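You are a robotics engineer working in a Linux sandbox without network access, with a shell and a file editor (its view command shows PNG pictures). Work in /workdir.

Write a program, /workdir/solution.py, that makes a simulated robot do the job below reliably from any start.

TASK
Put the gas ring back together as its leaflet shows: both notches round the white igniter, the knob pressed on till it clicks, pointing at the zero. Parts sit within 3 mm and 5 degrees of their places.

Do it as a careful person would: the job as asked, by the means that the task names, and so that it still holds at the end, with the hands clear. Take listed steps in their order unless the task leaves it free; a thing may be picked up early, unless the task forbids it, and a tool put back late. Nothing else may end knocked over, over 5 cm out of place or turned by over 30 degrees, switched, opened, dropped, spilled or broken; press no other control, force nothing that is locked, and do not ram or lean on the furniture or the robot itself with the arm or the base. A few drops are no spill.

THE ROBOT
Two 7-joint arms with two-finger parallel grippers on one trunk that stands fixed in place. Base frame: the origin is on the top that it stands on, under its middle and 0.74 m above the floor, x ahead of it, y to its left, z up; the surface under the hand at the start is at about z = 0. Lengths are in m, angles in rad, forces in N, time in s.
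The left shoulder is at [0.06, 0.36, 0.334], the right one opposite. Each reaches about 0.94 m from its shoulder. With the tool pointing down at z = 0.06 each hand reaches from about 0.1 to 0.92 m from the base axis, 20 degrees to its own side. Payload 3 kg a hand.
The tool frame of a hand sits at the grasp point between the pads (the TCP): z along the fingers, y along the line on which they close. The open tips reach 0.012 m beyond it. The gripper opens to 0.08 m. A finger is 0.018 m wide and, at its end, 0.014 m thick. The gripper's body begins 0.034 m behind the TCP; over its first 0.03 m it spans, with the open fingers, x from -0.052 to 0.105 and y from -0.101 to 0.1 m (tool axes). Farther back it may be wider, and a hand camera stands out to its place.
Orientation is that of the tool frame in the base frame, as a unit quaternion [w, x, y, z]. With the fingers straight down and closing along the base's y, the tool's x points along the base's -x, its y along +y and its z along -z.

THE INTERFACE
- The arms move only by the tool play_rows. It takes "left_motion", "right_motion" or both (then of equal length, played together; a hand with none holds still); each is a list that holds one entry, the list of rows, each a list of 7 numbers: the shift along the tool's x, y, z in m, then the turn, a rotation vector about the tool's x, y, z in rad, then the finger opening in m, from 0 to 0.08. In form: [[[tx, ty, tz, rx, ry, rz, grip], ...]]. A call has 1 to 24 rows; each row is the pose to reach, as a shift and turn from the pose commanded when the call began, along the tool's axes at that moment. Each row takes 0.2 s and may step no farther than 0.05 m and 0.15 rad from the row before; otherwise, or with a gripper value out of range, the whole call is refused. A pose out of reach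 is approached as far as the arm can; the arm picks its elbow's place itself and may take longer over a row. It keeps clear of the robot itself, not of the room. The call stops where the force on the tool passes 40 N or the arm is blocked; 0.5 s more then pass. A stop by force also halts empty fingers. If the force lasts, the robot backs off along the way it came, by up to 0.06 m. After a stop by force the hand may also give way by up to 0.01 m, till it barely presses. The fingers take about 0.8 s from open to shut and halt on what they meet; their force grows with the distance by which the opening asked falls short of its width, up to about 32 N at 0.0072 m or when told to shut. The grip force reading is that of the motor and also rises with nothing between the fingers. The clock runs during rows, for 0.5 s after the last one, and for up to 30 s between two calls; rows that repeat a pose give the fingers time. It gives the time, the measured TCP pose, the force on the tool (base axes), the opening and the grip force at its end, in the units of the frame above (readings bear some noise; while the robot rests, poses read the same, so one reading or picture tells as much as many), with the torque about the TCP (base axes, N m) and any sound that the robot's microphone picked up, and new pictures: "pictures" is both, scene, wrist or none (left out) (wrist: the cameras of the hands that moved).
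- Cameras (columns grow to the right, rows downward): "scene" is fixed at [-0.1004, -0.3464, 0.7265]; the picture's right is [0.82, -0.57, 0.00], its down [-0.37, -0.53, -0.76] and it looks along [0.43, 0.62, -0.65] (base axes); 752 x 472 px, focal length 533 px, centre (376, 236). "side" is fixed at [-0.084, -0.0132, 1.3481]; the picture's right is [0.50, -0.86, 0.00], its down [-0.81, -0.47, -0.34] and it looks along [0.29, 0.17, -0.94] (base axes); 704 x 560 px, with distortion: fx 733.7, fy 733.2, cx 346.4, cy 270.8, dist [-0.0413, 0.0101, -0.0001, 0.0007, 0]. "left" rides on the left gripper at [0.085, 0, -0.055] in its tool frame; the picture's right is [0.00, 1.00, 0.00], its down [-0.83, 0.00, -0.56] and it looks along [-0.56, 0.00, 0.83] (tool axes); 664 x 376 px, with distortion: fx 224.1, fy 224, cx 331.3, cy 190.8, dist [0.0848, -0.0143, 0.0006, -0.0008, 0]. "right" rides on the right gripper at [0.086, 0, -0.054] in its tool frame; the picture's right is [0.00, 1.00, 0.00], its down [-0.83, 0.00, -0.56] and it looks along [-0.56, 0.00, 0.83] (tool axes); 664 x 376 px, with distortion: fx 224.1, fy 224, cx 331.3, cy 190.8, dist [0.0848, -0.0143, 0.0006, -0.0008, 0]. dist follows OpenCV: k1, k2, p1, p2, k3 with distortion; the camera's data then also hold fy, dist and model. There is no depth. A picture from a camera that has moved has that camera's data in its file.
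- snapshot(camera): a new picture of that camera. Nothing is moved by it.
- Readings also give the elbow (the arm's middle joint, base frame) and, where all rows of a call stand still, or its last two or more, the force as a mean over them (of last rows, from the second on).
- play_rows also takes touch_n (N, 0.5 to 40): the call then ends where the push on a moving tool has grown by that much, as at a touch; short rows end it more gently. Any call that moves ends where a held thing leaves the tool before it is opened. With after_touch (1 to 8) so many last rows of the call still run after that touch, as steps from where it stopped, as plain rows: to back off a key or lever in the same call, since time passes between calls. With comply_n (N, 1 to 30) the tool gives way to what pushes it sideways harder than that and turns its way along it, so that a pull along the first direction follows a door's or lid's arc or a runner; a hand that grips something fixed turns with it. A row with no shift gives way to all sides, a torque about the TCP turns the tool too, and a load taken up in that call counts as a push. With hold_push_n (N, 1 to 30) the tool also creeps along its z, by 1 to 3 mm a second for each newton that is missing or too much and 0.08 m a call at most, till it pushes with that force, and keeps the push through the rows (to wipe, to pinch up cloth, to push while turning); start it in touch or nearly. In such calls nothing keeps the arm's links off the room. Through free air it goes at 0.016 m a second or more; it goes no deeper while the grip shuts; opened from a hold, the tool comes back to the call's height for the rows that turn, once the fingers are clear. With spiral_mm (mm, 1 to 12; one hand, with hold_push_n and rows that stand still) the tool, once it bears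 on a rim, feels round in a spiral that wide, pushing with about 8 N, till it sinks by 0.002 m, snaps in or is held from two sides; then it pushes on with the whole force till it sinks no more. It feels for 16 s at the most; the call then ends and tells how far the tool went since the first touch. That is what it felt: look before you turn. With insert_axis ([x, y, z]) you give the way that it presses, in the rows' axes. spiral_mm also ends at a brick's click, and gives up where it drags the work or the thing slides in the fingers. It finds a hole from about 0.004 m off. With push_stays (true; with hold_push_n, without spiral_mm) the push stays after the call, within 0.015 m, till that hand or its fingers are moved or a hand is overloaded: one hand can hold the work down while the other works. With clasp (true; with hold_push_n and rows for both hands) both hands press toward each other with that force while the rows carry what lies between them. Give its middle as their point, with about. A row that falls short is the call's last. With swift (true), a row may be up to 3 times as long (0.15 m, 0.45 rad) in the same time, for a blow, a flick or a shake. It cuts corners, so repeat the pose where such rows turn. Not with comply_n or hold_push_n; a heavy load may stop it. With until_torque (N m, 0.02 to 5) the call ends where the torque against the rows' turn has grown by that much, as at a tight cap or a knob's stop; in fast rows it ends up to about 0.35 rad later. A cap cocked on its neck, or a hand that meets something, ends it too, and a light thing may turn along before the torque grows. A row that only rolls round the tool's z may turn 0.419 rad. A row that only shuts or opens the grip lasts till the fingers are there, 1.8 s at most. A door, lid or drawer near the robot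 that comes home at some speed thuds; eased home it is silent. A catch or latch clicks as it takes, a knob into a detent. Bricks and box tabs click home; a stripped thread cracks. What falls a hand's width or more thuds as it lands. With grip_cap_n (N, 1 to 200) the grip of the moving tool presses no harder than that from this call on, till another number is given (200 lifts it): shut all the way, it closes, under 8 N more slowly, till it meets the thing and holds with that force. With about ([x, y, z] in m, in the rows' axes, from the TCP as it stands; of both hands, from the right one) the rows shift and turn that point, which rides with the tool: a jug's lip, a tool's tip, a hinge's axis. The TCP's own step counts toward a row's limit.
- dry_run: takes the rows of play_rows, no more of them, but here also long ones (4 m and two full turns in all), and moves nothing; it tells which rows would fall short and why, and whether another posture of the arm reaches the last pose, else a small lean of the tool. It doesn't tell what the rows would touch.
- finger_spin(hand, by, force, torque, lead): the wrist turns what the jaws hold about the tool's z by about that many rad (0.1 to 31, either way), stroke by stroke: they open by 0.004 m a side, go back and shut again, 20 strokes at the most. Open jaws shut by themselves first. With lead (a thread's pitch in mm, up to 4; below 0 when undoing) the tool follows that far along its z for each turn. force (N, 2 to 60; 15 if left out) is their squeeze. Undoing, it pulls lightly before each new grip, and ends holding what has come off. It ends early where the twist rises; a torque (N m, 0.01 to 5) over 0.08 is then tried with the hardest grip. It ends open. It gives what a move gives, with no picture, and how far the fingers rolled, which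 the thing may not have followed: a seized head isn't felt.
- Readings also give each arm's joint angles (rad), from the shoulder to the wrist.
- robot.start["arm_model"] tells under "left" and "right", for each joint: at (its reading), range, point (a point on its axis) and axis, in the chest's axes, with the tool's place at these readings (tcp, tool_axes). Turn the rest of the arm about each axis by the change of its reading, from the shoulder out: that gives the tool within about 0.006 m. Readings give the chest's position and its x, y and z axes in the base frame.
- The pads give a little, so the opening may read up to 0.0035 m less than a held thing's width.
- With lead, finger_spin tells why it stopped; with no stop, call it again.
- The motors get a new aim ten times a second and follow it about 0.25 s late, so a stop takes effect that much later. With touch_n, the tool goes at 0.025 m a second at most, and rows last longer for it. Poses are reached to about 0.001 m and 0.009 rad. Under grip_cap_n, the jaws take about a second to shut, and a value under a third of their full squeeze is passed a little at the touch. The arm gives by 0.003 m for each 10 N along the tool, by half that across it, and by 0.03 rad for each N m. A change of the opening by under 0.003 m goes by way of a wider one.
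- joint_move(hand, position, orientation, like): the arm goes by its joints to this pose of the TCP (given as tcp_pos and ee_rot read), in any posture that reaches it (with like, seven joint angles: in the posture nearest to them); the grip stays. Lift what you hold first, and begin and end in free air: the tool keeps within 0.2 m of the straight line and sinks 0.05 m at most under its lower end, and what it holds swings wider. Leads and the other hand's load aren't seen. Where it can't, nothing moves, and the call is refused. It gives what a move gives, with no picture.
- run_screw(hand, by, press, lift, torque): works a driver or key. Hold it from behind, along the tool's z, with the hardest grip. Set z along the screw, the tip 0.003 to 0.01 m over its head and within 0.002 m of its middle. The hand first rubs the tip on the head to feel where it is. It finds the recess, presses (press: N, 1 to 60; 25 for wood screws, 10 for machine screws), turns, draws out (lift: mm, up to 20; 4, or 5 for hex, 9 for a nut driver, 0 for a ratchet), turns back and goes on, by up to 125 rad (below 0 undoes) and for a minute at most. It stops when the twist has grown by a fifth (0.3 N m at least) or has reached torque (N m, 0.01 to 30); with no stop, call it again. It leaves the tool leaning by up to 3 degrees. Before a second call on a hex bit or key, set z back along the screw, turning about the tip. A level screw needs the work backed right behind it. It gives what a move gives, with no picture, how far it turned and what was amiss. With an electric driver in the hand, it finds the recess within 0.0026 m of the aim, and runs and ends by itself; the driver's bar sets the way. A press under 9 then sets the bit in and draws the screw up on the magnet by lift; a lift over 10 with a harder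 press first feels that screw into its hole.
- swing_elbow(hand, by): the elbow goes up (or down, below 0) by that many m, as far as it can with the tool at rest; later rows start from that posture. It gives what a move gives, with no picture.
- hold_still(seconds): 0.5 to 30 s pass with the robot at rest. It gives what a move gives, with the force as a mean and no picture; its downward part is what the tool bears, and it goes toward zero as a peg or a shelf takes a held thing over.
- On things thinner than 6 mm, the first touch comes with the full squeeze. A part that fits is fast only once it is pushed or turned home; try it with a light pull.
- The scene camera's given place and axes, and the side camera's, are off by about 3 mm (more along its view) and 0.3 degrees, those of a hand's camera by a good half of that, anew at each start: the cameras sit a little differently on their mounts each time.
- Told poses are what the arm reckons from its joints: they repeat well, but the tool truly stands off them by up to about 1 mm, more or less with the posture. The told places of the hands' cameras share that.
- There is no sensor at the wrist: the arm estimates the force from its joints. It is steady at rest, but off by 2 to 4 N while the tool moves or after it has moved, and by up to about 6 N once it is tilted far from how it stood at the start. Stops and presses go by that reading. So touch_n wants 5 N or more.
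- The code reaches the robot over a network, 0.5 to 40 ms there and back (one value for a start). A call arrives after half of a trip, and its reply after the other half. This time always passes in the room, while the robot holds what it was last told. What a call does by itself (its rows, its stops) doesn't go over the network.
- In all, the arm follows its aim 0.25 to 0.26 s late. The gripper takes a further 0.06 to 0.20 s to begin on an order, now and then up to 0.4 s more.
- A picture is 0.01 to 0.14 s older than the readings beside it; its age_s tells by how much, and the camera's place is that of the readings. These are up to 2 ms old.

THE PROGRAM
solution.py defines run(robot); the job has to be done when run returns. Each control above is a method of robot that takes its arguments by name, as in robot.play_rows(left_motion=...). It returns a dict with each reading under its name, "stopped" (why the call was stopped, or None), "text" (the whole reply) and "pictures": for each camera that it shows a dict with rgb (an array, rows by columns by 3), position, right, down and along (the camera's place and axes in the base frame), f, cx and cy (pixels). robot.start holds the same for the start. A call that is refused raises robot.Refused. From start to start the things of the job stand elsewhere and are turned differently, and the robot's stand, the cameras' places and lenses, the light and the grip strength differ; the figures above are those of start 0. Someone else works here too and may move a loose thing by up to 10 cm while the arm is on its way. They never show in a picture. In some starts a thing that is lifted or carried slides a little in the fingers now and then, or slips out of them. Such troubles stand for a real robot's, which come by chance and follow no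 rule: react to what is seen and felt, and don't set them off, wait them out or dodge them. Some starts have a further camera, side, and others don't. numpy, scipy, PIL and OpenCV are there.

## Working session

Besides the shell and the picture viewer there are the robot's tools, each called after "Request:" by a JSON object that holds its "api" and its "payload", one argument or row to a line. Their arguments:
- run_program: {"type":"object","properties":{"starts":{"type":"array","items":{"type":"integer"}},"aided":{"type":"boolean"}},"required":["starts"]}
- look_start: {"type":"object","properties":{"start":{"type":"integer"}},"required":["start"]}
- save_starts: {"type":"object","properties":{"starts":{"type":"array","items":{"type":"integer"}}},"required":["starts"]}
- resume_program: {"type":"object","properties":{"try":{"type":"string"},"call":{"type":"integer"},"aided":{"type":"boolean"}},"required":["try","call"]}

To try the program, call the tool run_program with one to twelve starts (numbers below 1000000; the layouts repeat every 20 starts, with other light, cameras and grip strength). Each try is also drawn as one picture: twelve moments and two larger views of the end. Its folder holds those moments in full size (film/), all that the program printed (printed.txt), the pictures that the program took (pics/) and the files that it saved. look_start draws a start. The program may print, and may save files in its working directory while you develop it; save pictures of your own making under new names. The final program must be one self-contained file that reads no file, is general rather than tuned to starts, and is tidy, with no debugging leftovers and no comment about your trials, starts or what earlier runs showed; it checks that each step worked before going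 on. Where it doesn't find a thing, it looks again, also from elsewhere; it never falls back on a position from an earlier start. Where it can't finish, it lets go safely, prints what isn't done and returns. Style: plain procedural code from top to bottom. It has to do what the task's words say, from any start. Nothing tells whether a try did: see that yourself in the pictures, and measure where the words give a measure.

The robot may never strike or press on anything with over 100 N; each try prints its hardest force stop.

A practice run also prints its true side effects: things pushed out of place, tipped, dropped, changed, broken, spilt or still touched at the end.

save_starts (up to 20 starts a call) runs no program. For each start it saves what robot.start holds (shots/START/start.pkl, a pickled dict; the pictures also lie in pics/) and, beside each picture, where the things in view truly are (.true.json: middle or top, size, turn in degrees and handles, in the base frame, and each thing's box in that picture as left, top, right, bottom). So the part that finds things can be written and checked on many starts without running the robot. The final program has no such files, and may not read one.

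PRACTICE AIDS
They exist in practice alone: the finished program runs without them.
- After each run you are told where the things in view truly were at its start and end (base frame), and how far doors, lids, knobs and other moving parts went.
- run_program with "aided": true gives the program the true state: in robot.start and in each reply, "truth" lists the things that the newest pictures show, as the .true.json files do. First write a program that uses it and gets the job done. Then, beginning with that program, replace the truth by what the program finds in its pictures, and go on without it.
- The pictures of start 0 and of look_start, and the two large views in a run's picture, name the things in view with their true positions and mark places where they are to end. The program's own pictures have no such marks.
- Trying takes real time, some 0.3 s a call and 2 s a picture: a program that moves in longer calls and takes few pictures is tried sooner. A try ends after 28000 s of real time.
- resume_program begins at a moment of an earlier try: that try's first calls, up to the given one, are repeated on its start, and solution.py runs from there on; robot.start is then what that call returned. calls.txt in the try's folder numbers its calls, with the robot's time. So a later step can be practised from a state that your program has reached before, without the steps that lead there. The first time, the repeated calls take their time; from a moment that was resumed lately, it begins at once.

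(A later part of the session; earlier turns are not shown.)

View /workdir/v/all_side0.png

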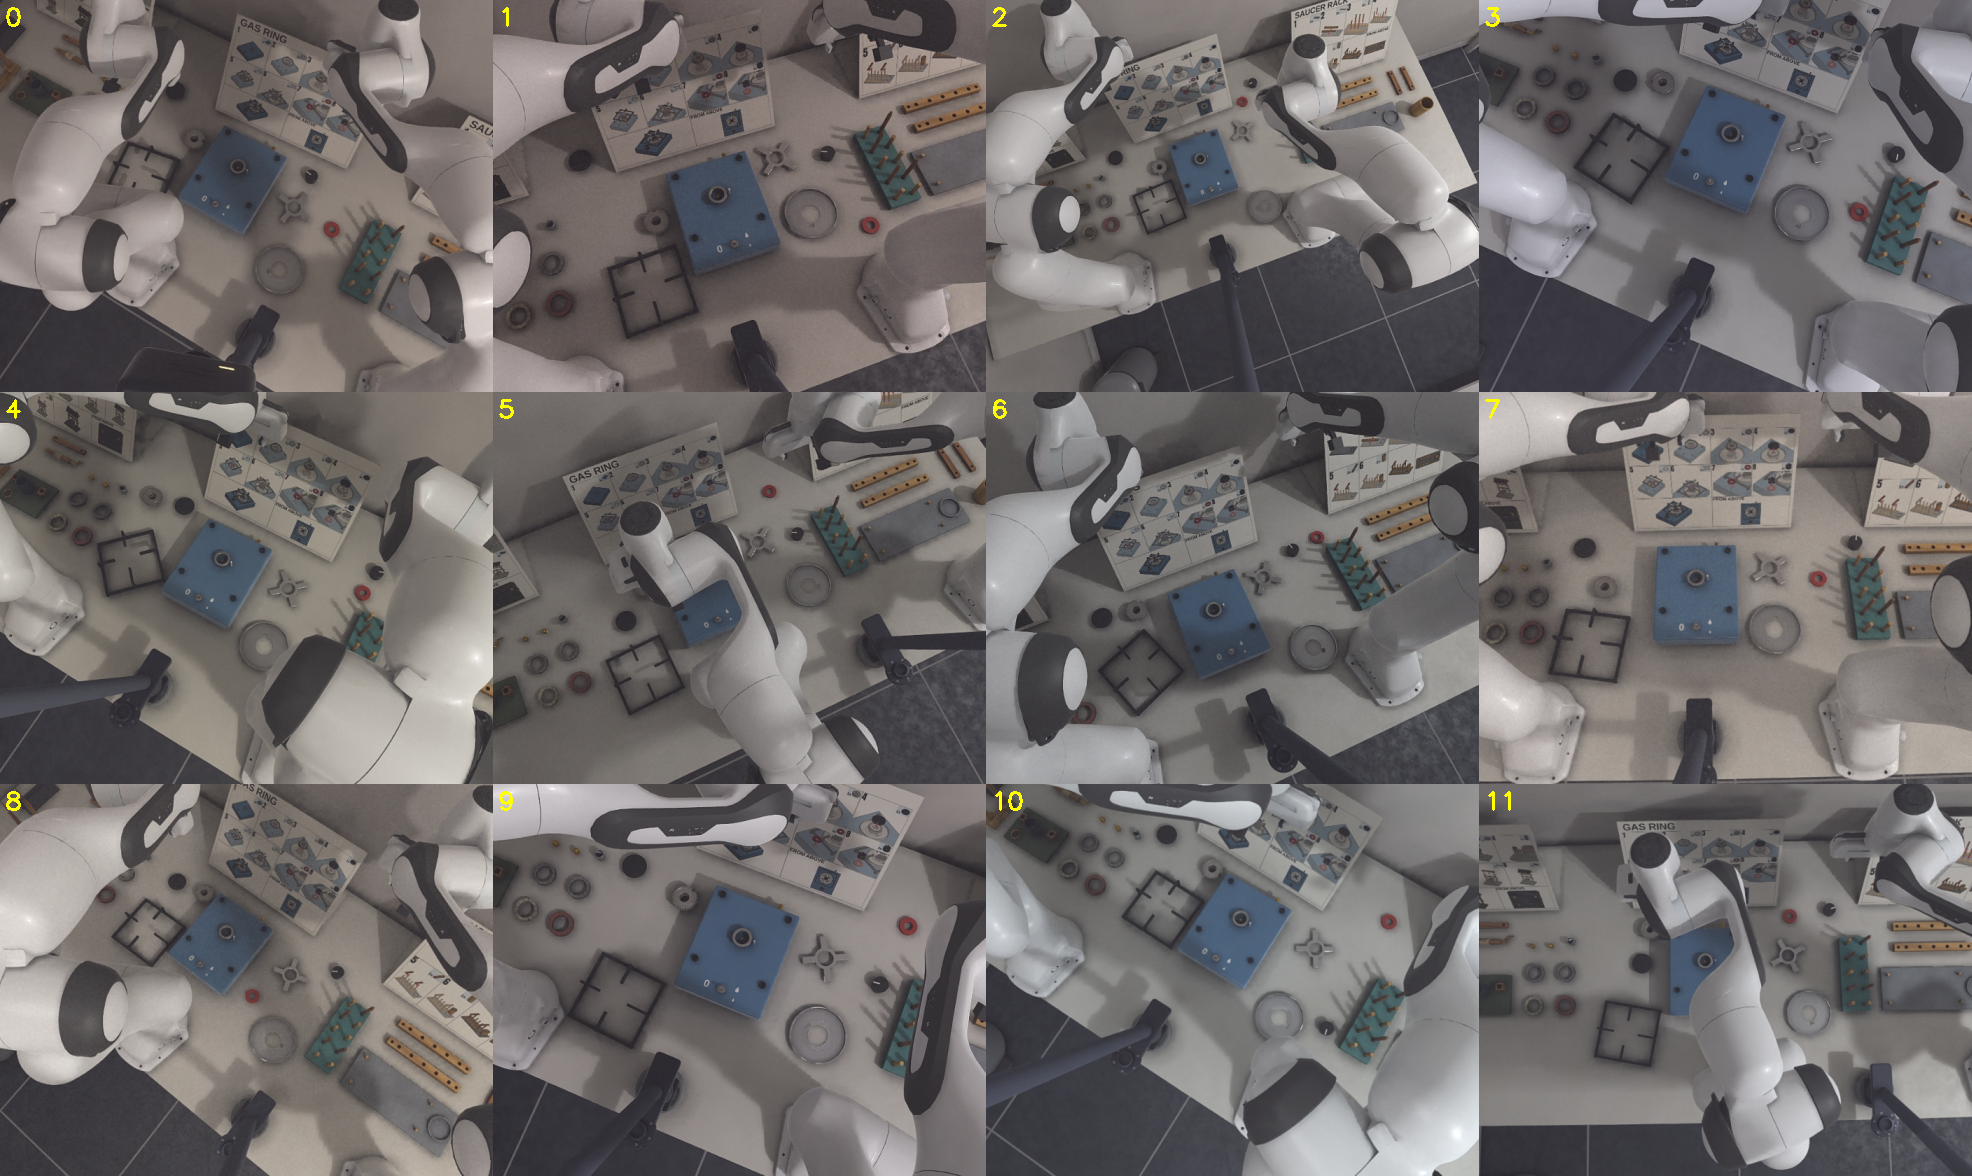

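```bash
cd /workdir; cat > dev/base.py <<'E'
import numpy as np, cv2, pickle
from scipy.spatial.transform import Rotation as Rot, Slerp

S = {}

def quat_R(q):
    return Rot.from_quat([q[1], q[2], q[3], q[0]]).as_matrix()

def pose(hand):
    r = S['last']
    return np.array(r[hand + '_tcp_pos'], float), quat_R(r[hand + '_ee_rot'])

def down(yaw=0.0, pitch=0.0):
    # yaw 0: camera on the robot's side looking ahead; pitch>0 turns the camera's view downward
    return Rot.from_euler('z', yaw).as_matrix() @ Rot.from_euler('y', pitch).as_matrix() @ np.diag([-1.0, 1, -1])

def move(robot, hand, p, R, grip=None, step=0.045, turn=0.14, **kw):
    if grip is not None:
        S['grip'][hand] = grip
    g = S['grip'][hand]
    while True:
        p0, R0 = pose(hand)
        d = R0.T @ (np.array(p) - p0)
        rv = Rot.from_matrix(R0.T @ R).as_rotvec()
        n = max(1, int(np.ceil(max(np.linalg.norm(d) / step, np.linalg.norm(rv) / turn))))
        m = min(n, 24)
        rows = [list(map(float, np.r_[d * (i + 1) / n, rv * (i + 1) / n, g])) for i in range(m)]
        r = robot.play_rows(**{hand + '_motion': [rows]}, **(kw if m == n else {k: v for k, v in kw.items() if k != 'pictures'}))
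        S['last'] = r
        if r['stopped']:
            print('STOP', r['stopped'])
        if m == n or r['stopped']:
            return r

def init(robot):
    S['last'] = robot.start
    S['grip'] = {'left': 0.08, 'right': 0.08}
    S['log'] = []

def cam_to(robot, hand, target, dist, yaw, pitch, tag=''):
    R = down(yaw, pitch)
    along = R @ np.array([-0.56, 0, 0.83])
    c = np.array(target) - along * dist
    p = c - R @ np.array([0.085, 0, -0.055])
    r = move(robot, hand, p, R)
    r = robot.snapshot(camera=hand)
    print(tag, 'want', p.round(4), 'got', pose(hand)[0], list(r.keys()) if not S['log'] else '')
    S['log'].append((tag, hand, {k: v for k, v in S['last'].items() if k != 'pictures'}, r))
    return r

def dump():
    pickle.dump(S['log'], open('log.pkl', 'wb'))
E
cat > dev/e1.py <<'E'
def run(robot):
    init(robot)
    print(robot.start.get('truth'))
    d = np.radians
    move(robot, 'left', [0.40, 0.08, 0.33], down())
    print(S['last']['text'])
    cam_to(robot, 'left', [0.61, -0.03, 0.13], 0.26, 0, d(-18), 'leaf')
    for y in (0.08, -0.03, -0.14):
        cam_to(robot, 'left', [0.63, y, 0.17], 0.15, 0, d(-18), 'leafU')
    for y in (-0.14, -0.03, 0.08):
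        cam_to(robot, 'left', [0.585, y, 0.09], 0.15, 0, d(-10), 'leafL')
    move(robot, 'left', [0.40, 0.08, 0.25], down())
    cam_to(robot, 'left', [0.346, 0.01, 0.06], 0.25, 0, d(34), 'stove')
    cam_to(robot, 'left', [0.38, 0.01, 0.07], 0.15, 0, d(30), 'burner')
    cam_to(robot, 'left', [0.25, 0.01, 0.07], 0.15, 0, d(30), 'spindle')
    cam_to(robot, 'left', [0.364, 0.241, 0.07], 0.2, 0, d(20), 'crown')
    cam_to(robot, 'left', [0.364, 0.241, 0.02], 0.15, 0, d(0), 'crown')
    move(robot, 'left', [0.40, 0.3, 0.25], down())
    move(robot, 'right', [0.40, -0.25, 0.33], down())
    cam_to(robot, 'right', [0.33, -0.2, 0.0], 0.3, 0, d(34), 'rparts')
    cam_to(robot, 'right', [0.251, -0.18, 0.0], 0.16, 0, d(25), 'pan')
    cam_to(robot, 'right', [0.413, -0.178, 0.0], 0.17, 0, d(25), 'star')
    dump()
E
cat dev/base.py dev/e1.py > solution.py
```

```text
(no output)
```

Request:
{"api": "look_start", "payload": {
  "start": 7
}}

```text
clock: 0.0
left_tcp_pos: [0.5961, 0.08, 0.2849]
left_ee_rot: [0.0, 0.001, 1.0, 0.0]
left_ft_force: [0.0, 0.0, 0.0]
left_moment: [0.0, 0.0, 0.0]
left_width: 0.0799
left_gripper_force: 0.0
left_joint angles: [0.389, 0.215, 0.098, 1.916, -0.024, 1.012, 0.497]
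left_elbow: [0.1929, 0.2971, 0.6249]
right_tcp_pos: [0.5391, -0.3357, 0.3577]
right_ee_rot: [0.0, 0.0, 1.0, -0.001]
right_ft_force: [0.0, 0.0, 0.0]
right_moment: [0.0, 0.0, 0.0]
right_width: 0.0799
right_gripper_force: 0.1
right_joint angles: [0.01, -0.222, 0.038, 2.25, 0.007, 1.114, 0.044]
right_elbow: [0.0711, -0.3569, 0.6601]
chest position: [0.0002, -0.0, 0.3339]
chest axes: [[1.0, 0.0, 0.0], [0.0, 1.0, 0.0], [0.0, 0.0, 1.0]]
pictures: runs/002_start7/pics/000_scene.png, runs/002_start7/pics/000_right.png, runs/002_start7/pics/000_left.png, runs/002_start7/pics/000_side.png
```

Request:
{"api": "run_program", "payload": {
  "starts": [7],
  "aided": true
}}

```text
start 7: the program ran to its end; ended at 28 s after 34 calls; force stops 0; side effects: none; picture: runs/003_start7/film.png
truly, at the start (base frame, m): drip pan middle [0.251, -0.18, 0.007], turned -6.0 degrees; burner crown middle [0.364, 0.241, 0.011], turned -32.0 degrees; burner cap middle [0.48, 0.307, 0.007], turned 91.0 degrees; pan support middle [0.217, 0.266, 0.025], turned -98.0 degrees; coffee pot star middle [0.413, -0.178, 0.006], turned 123.0 degrees; knob collar middle [0.383, -0.3, 0.004], turned -58.0 degrees; gas knob middle [0.482, -0.406, 0.011], turned 166.0 degrees; gas ring leaflet middle [0.63, -0.03, 0.133], turned -89.0 degrees; tall peg middle [0.414, -0.437, 0.062], turned 90.0 degrees; short peg middle [0.414, -0.393, 0.041], turned 90.0 degrees; tall peg middle [0.37, -0.393, 0.062], turned 90.0 degrees; gas ring middle [0.346, 0.01, 0.042], turned -90.0 degrees; short peg middle [0.37, -0.437, 0.041], turned 90.0 degrees; short peg middle [0.326, -0.393, 0.041], turned 90.0 degrees; short peg middle [0.326, -0.437, 0.041], turned 90.0 degrees; tall peg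 middle [0.282, -0.393, 0.062], turned 90.0 degrees
truly, at the end (base frame, m): drip pan middle [0.251, -0.18, 0.007], turned -6.0 degrees; burner crown middle [0.364, 0.241, 0.011], turned -32.0 degrees; burner cap middle [0.48, 0.307, 0.007], turned 91.0 degrees; pan support middle [0.217, 0.266, 0.025], turned -98.0 degrees; coffee pot star middle [0.413, -0.178, 0.006], turned 123.0 degrees; knob collar middle [0.383, -0.3, 0.004], turned -58.0 degrees; gas knob middle [0.482, -0.406, 0.011], turned 166.0 degrees; short peg middle [0.414, -0.393, 0.041], turned 90.0 degrees; gas ring middle [0.346, 0.01, 0.042], turned -90.0 degrees; tall peg middle [0.37, -0.393, 0.062], turned 90.0 degrees; gas ring leaflet middle [0.63, -0.03, 0.133], turned -89.0 degrees; short peg middle [0.326, -0.393, 0.041], turned 90.0 degrees; toy pail middle [0.436, 0.4, 0.017], turned 120.0 degrees; tall peg middle [0.414, -0.437, 0.062], turned 90.0 degrees; tall peg middle [0.282, -0.393, 0.062], turned 90.0 degrees; short peg middle [0.37, -0.437, 0.041], turned 90.0 degrees
.006, 0.118]}, {'name': 'gas ring', 'centre': [0.346, 0.01, 0.042], 'size': [0.2, 0.264, 0.083], 'yaw': -90.0, 'tilt': 0, 'foot_top_z': [0.0, 0.083]}, {'name': 'short peg', 'centre': [0.37, -0.437, 0.041], 'size': [0.01, 0.01, 0.07], 'yaw': 90.0, 'tilt': 0, 'foot_top_z': [0.006, 0.076]}, {'name': 'short peg', 'centre': [0.326, -0.393, 0.041], 'size': [0.01, 0.01, 0.07], 'yaw': 90.0, 'tilt': 0, 'foot_top_z': [0.006, 0.076]}, {'name': 'short peg', 'centre': [0.326, -0.437, 0.041], 'size': [0.01, 0.01, 0.07], 'yaw': 90.0, 'tilt': 0, 'foot_top_z': [0.006, 0.076]}, {'name': 'tall peg', 'centre': [0.282, -0.393, 0.062], 'size': [0.01, 0.01, 0.112], 'yaw': 90.0, 'tilt': 0, 'foot_top_z': [0.006, 0.118]}]
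clock: 1.6
left_tcp_pos: [0.4, 0.0798, 0.3295]
left_ee_rot: [0.003, 0.0, 1.0, 0.0]
left_ft_force: [2.6, -0.1, -0.3]
left_moment: [0.0, 0.14, 0.0]
left_width: 0.0799
left_gripper_force: 0.0
left_joint angles: [0.48, -0.326, 0.199, 2.423, 0.07, 1.037, 0.632]
left_elbow: [0.031, 0.3569, 0.659]
right_tcp_pos: [0.5391, -0.3357, 0.3575]
right_ee_rot: [0.0, 0.0, 1.0, -0.001]
right_ft_force: [-0.5, -1.6, -1.5]
right_moment: [0.13, 0.07, -0.02]
right_width: 0.0799
right_gripper_force: 0.1
right_joint angles: [0.01, -0.222, 0.038, 2.25, 0.007, 1.114, 0.044]
right_elbow: [0.0711, -0.3569, 0.6601]
left joints allow a turn about the tool's z of: [5.061, -2.094]
chest position: [0.0002, -0.0, 0.3339]
chest axes: [[1.0, 0.0001, 0.0], [-0.0001, 1.0, 0.0], [0.0, 0.0, 1.0]]
leaf want [ 0.5027 -0.03    0.2642] got [ 0.5024 -0.0304  0.264 ] ['stopped', 'text', 'taken', 'truth', 'pictures']
leafU want [0.6095 0.08   0.2364] got [0.6106 0.0805 0.2361] 
leafU want [ 0.6095 -0.03    0.2364] got [ 0.6086 -0.0301  0.237 ] 
leafU want [ 0.6095 -0.14    0.2364] got [ 0.6091 -0.1396  0.2357] 
leafL want [ 0.5739 -0.14    0.1586] got [ 0.5744 -0.1405  0.159 ] 
leafL want [ 0.5739 -0.03    0.1586] got [ 0.5737 -0.0311  0.1579] 
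leafL want [0.5739 0.08   0.1586] got [0.5726 0.0806 0.1585] 
stove want [0.3857 0.01   0.2172] got [0.3855 0.0107 0.2176] 
burner want [0.4156 0.01   0.1297] got [0.4162 0.0104 0.1298] 
spindle want [0.2856 0.01   0.1297] got [0.2849 0.0102 0.1289] 
crown want [0.3766 0.241  0.1835] got [0.378  0.2404 0.183 ] 
crown want [0.365  0.241  0.0895] got [0.3648 0.2408 0.0898] 
rparts want [ 0.3697 -0.2     0.2072] got [ 0.3695 -0.1995  0.2074] 
pan want [ 0.2797 -0.18    0.0725] got [ 0.2794 -0.1798  0.0728] 
star want [ 0.4401 -0.178   0.0823] got [ 0.4411 -0.1782  0.0815]
```

```bash
cd /workdir; ls runs/003_start7 runs/003_start7/*/; cat runs/003_start7/calls.txt | head -20; cat > dev/mont.py <<'E'
import sys,cv2,numpy as np
# mont.py out cols scale files...
out,cols,sc=sys.argv[1],int(sys.argv[2]),float(sys.argv[3])
ims=[]
for f in sys.argv[4:]:
    crop=None
    if '@' in f:
        f,c=f.split('@');crop=list(map(int,c.split(',')))
    im=cv2.imread(f)
    if crop: im=im[crop[1]:crop[3],crop[0]:crop[2]]
    im=np.clip(im.astype(float)*235/max(60,np.percentile(im,99.7)),0,255).astype(np.uint8)
    im=cv2.resize(im,None,fx=sc,fy=sc,interpolation=cv2.INTER_CUBIC if sc>1 else cv2.INTER_AREA)
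    cv2.putText(im,f.split('/')[-1][:-4],(5,18),0,0.6,(0,255,255),1);ims.append(im)
H=max(i.shape[0] for i in ims);W=max(i.shape[1] for i in ims)
ims=[cv2.copyMakeBorder(i,0,H-i.shape[0],0,W-i.shape[1],cv2.BORDER_CONSTANT) for i in ims]
while len(ims)%cols: ims.append(ims[0]*0)
cv2.imwrite(out,np.vstack([np.hstack(ims[i:i+cols]) for i in range(0,len(ims),cols)]))
E
```

```text
runs/003_start7:
calls.txt
film
film.png
log.pkl
pics
printed.txt
solution.py

runs/003_start7/film/:
00_0s.png
01_6s.png
02_6s.png
03_11s.png
04_11s.png
05_17s.png
06_17s.png
07_22s.png
08_22s.png
09_28s.png
10_28s.png
11_28s.png

runs/003_start7/pics/:
000_left.json
000_left.png
000_right.json
000_right.png
000_scene.json
000_scene.png
000_side.json
000_side.png
003_left.json
003_left.png
005_left.json
005_left.png
008_left.json
008_left.png
010_left.json
010_left.png
012_left.json
012_left.png
014_left.json
014_left.png
017_left.json
017_left.png
020_left.json
020_left.png
023_left.json
023_left.png
025_left.json
025_left.png
027_left.json
027_left.png
029_left.json
029_left.png
034_right.json
034_right.png
036_right.json
036_right.png
039_right.json
039_right.png
1 1.6 s play_rows
2 2.9 s play_rows
3 2.9 s snapshot
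4 4.2 s play_rows
5 4.2 s snapshot
6 6.2 s play_rows
7 6.2 s snapshot
8 7.4 s play_rows
9 7.5 s snapshot
10 8.4 s play_rows
11 8.4 s snapshot
12 10.3 s play_rows
13 10.3 s snapshot
14 11.4 s play_rows
15 11.4 s snapshot
16 13.1 s play_rows
17 15.4 s play_rows
18 15.4 s snapshot
19 16.5 s play_rows
20 16.6 s snapshot
```

View /workdir/runs/003_start7/film.png

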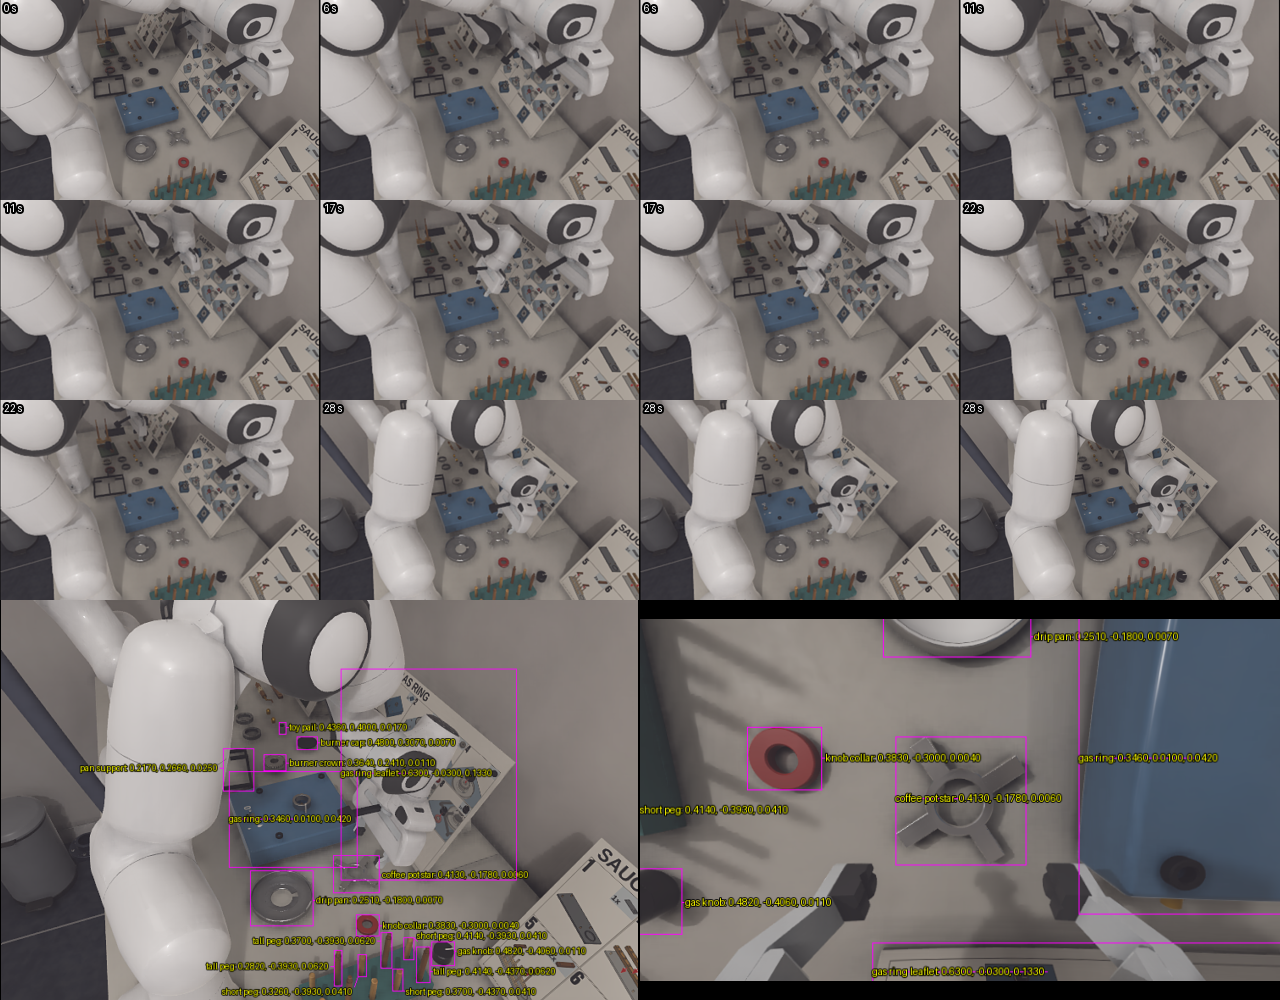

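```bash
cd /workdir; python3 - <<'E'
import cv2,numpy as np
P='runs/003_start7/pics/'
def L(n,sc=3,crop=(130,0,534,260)):
    im=cv2.imread(P+n+'.png')[crop[1]:crop[3],crop[0]:crop[2]][::-1,::-1]
    im=np.clip(im.astype(float)*235/np.percentile(im,99.7),0,255).astype(np.uint8)
    return cv2.resize(im,None,fx=sc,fy=sc,interpolation=cv2.INTER_CUBIC)
cv2.imwrite('v/a.png',L('003_left',3,(60,0,604,376)))
cv2.imwrite('v/b.png',np.vstack([np.hstack([L('005_left',2.4),L('010_left',2.4)]),np.hstack([L('017_left',2.4),L('012_left',2.4)])]))
E
```

```text
(no output)
```

View /workdir/v/a.png

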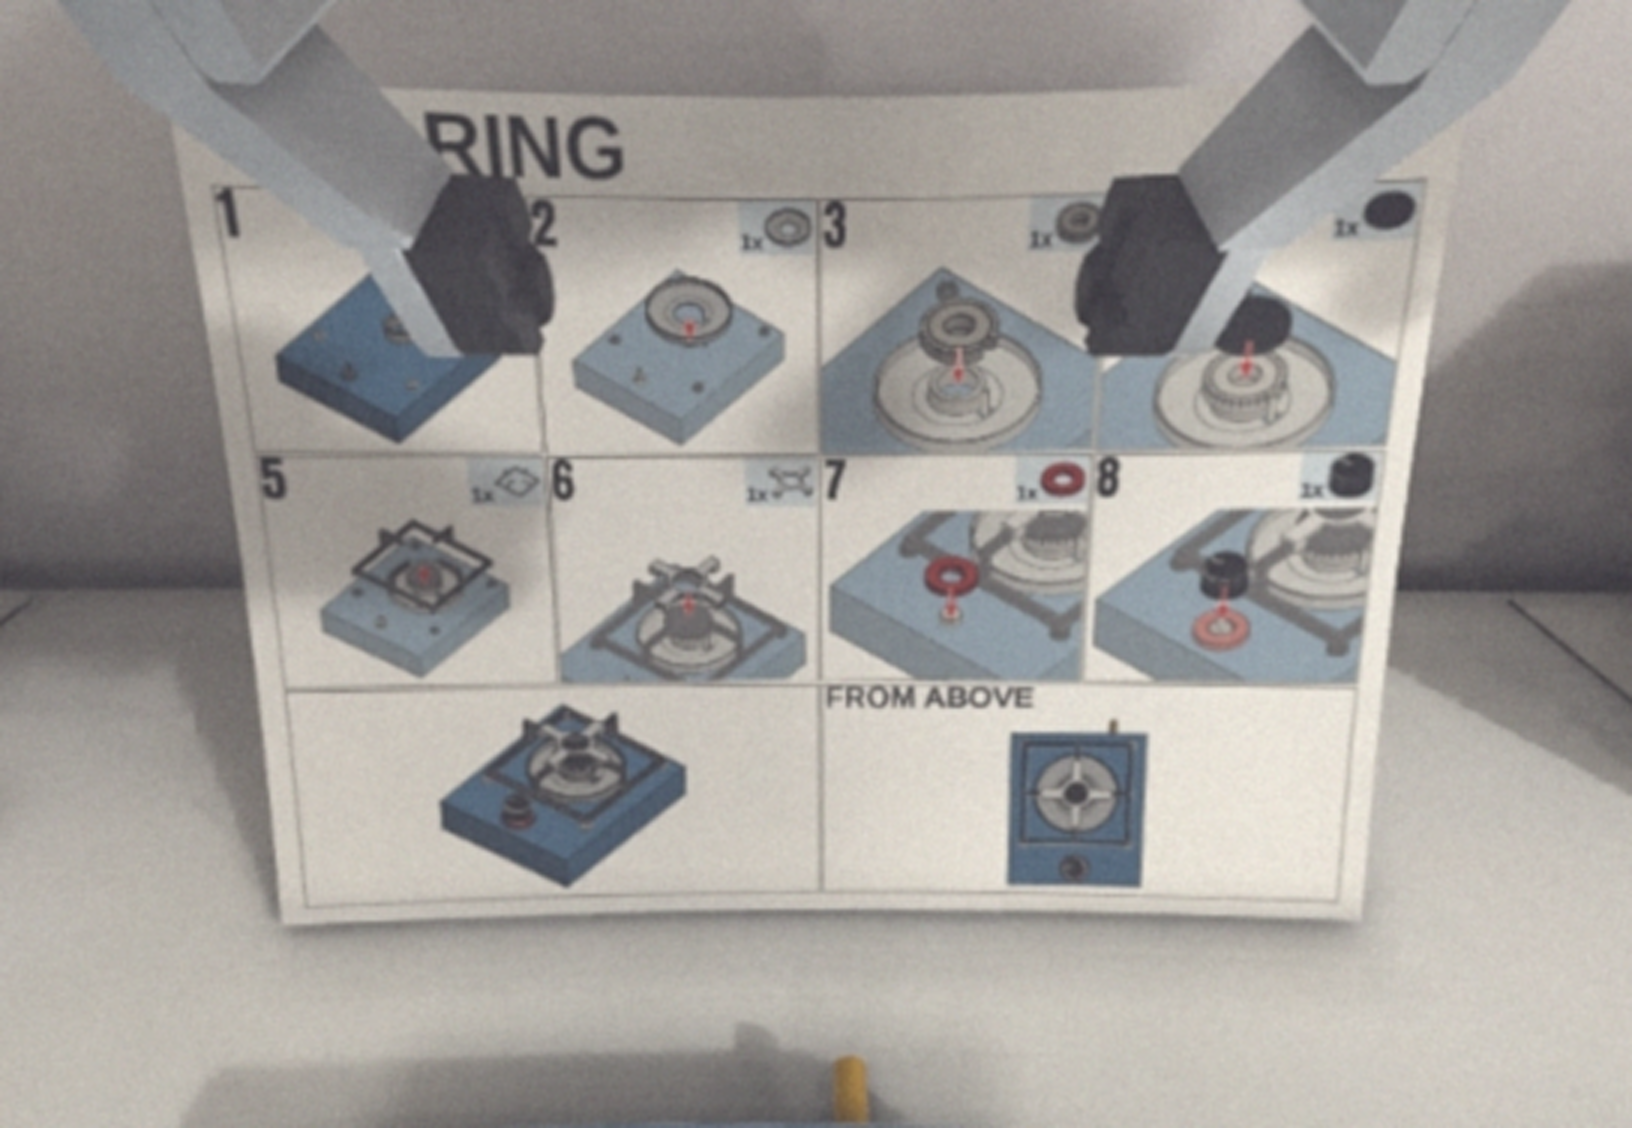

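View /workdir/v/b.png

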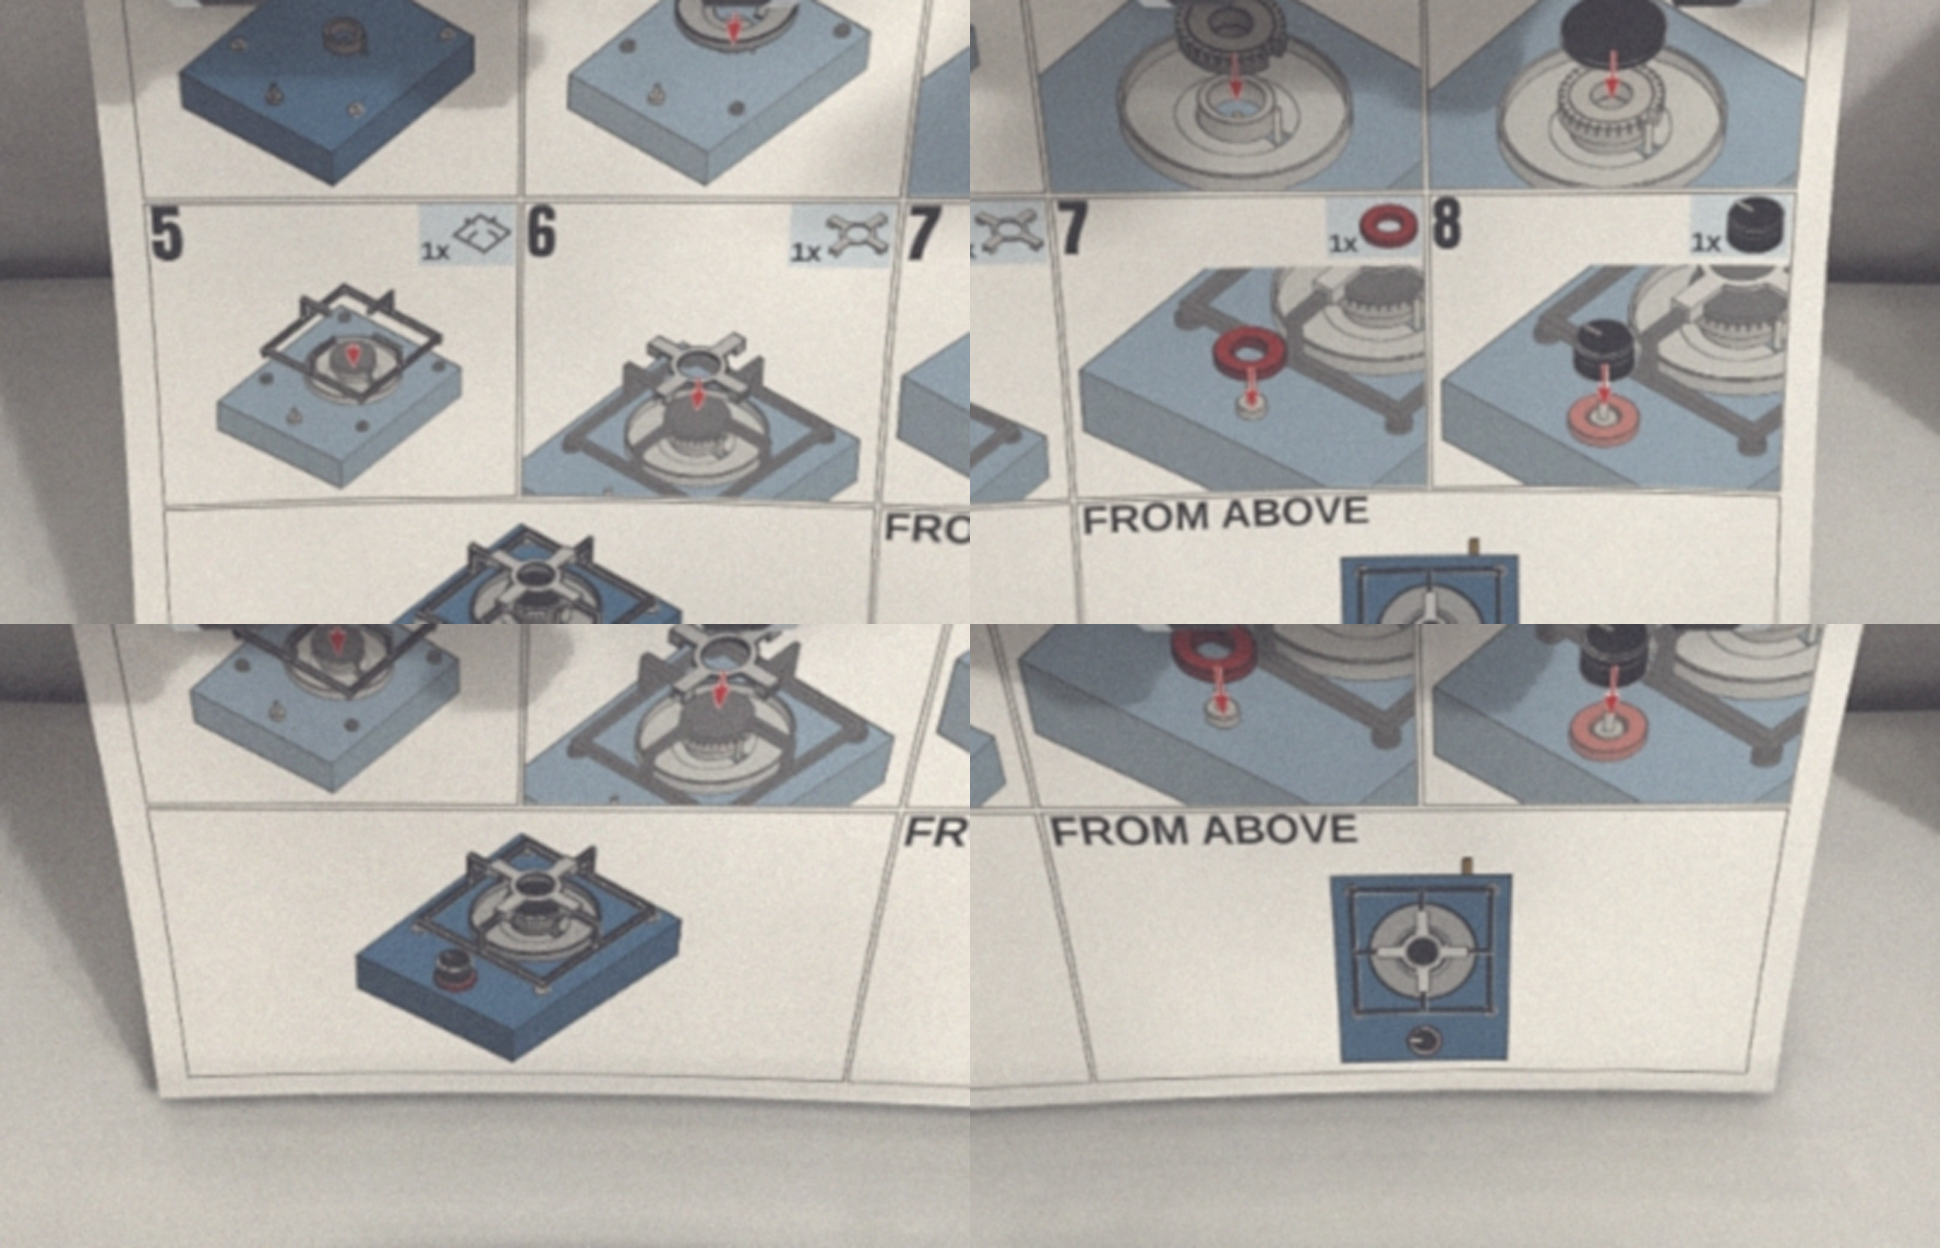

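```bash
cd /workdir; P=runs/003_start7/pics; python3 dev/mont.py v/a.png 2 2.4 $P/020_left.png@130,0,534,376 $P/023_left.png@130,0,534,376; python3 dev/mont.py v/b.png 3 3.2 $P/023_left.png@232,90,432,290 $P/025_left.png@232,90,432,290 $P/027_left.png@232,90,432,290 $P/029_left.png@232,90,432,290 $P/036_right.png@232,90,432,290 $P/039_right.png@232,90,432,290
```

```text
(no output)
```

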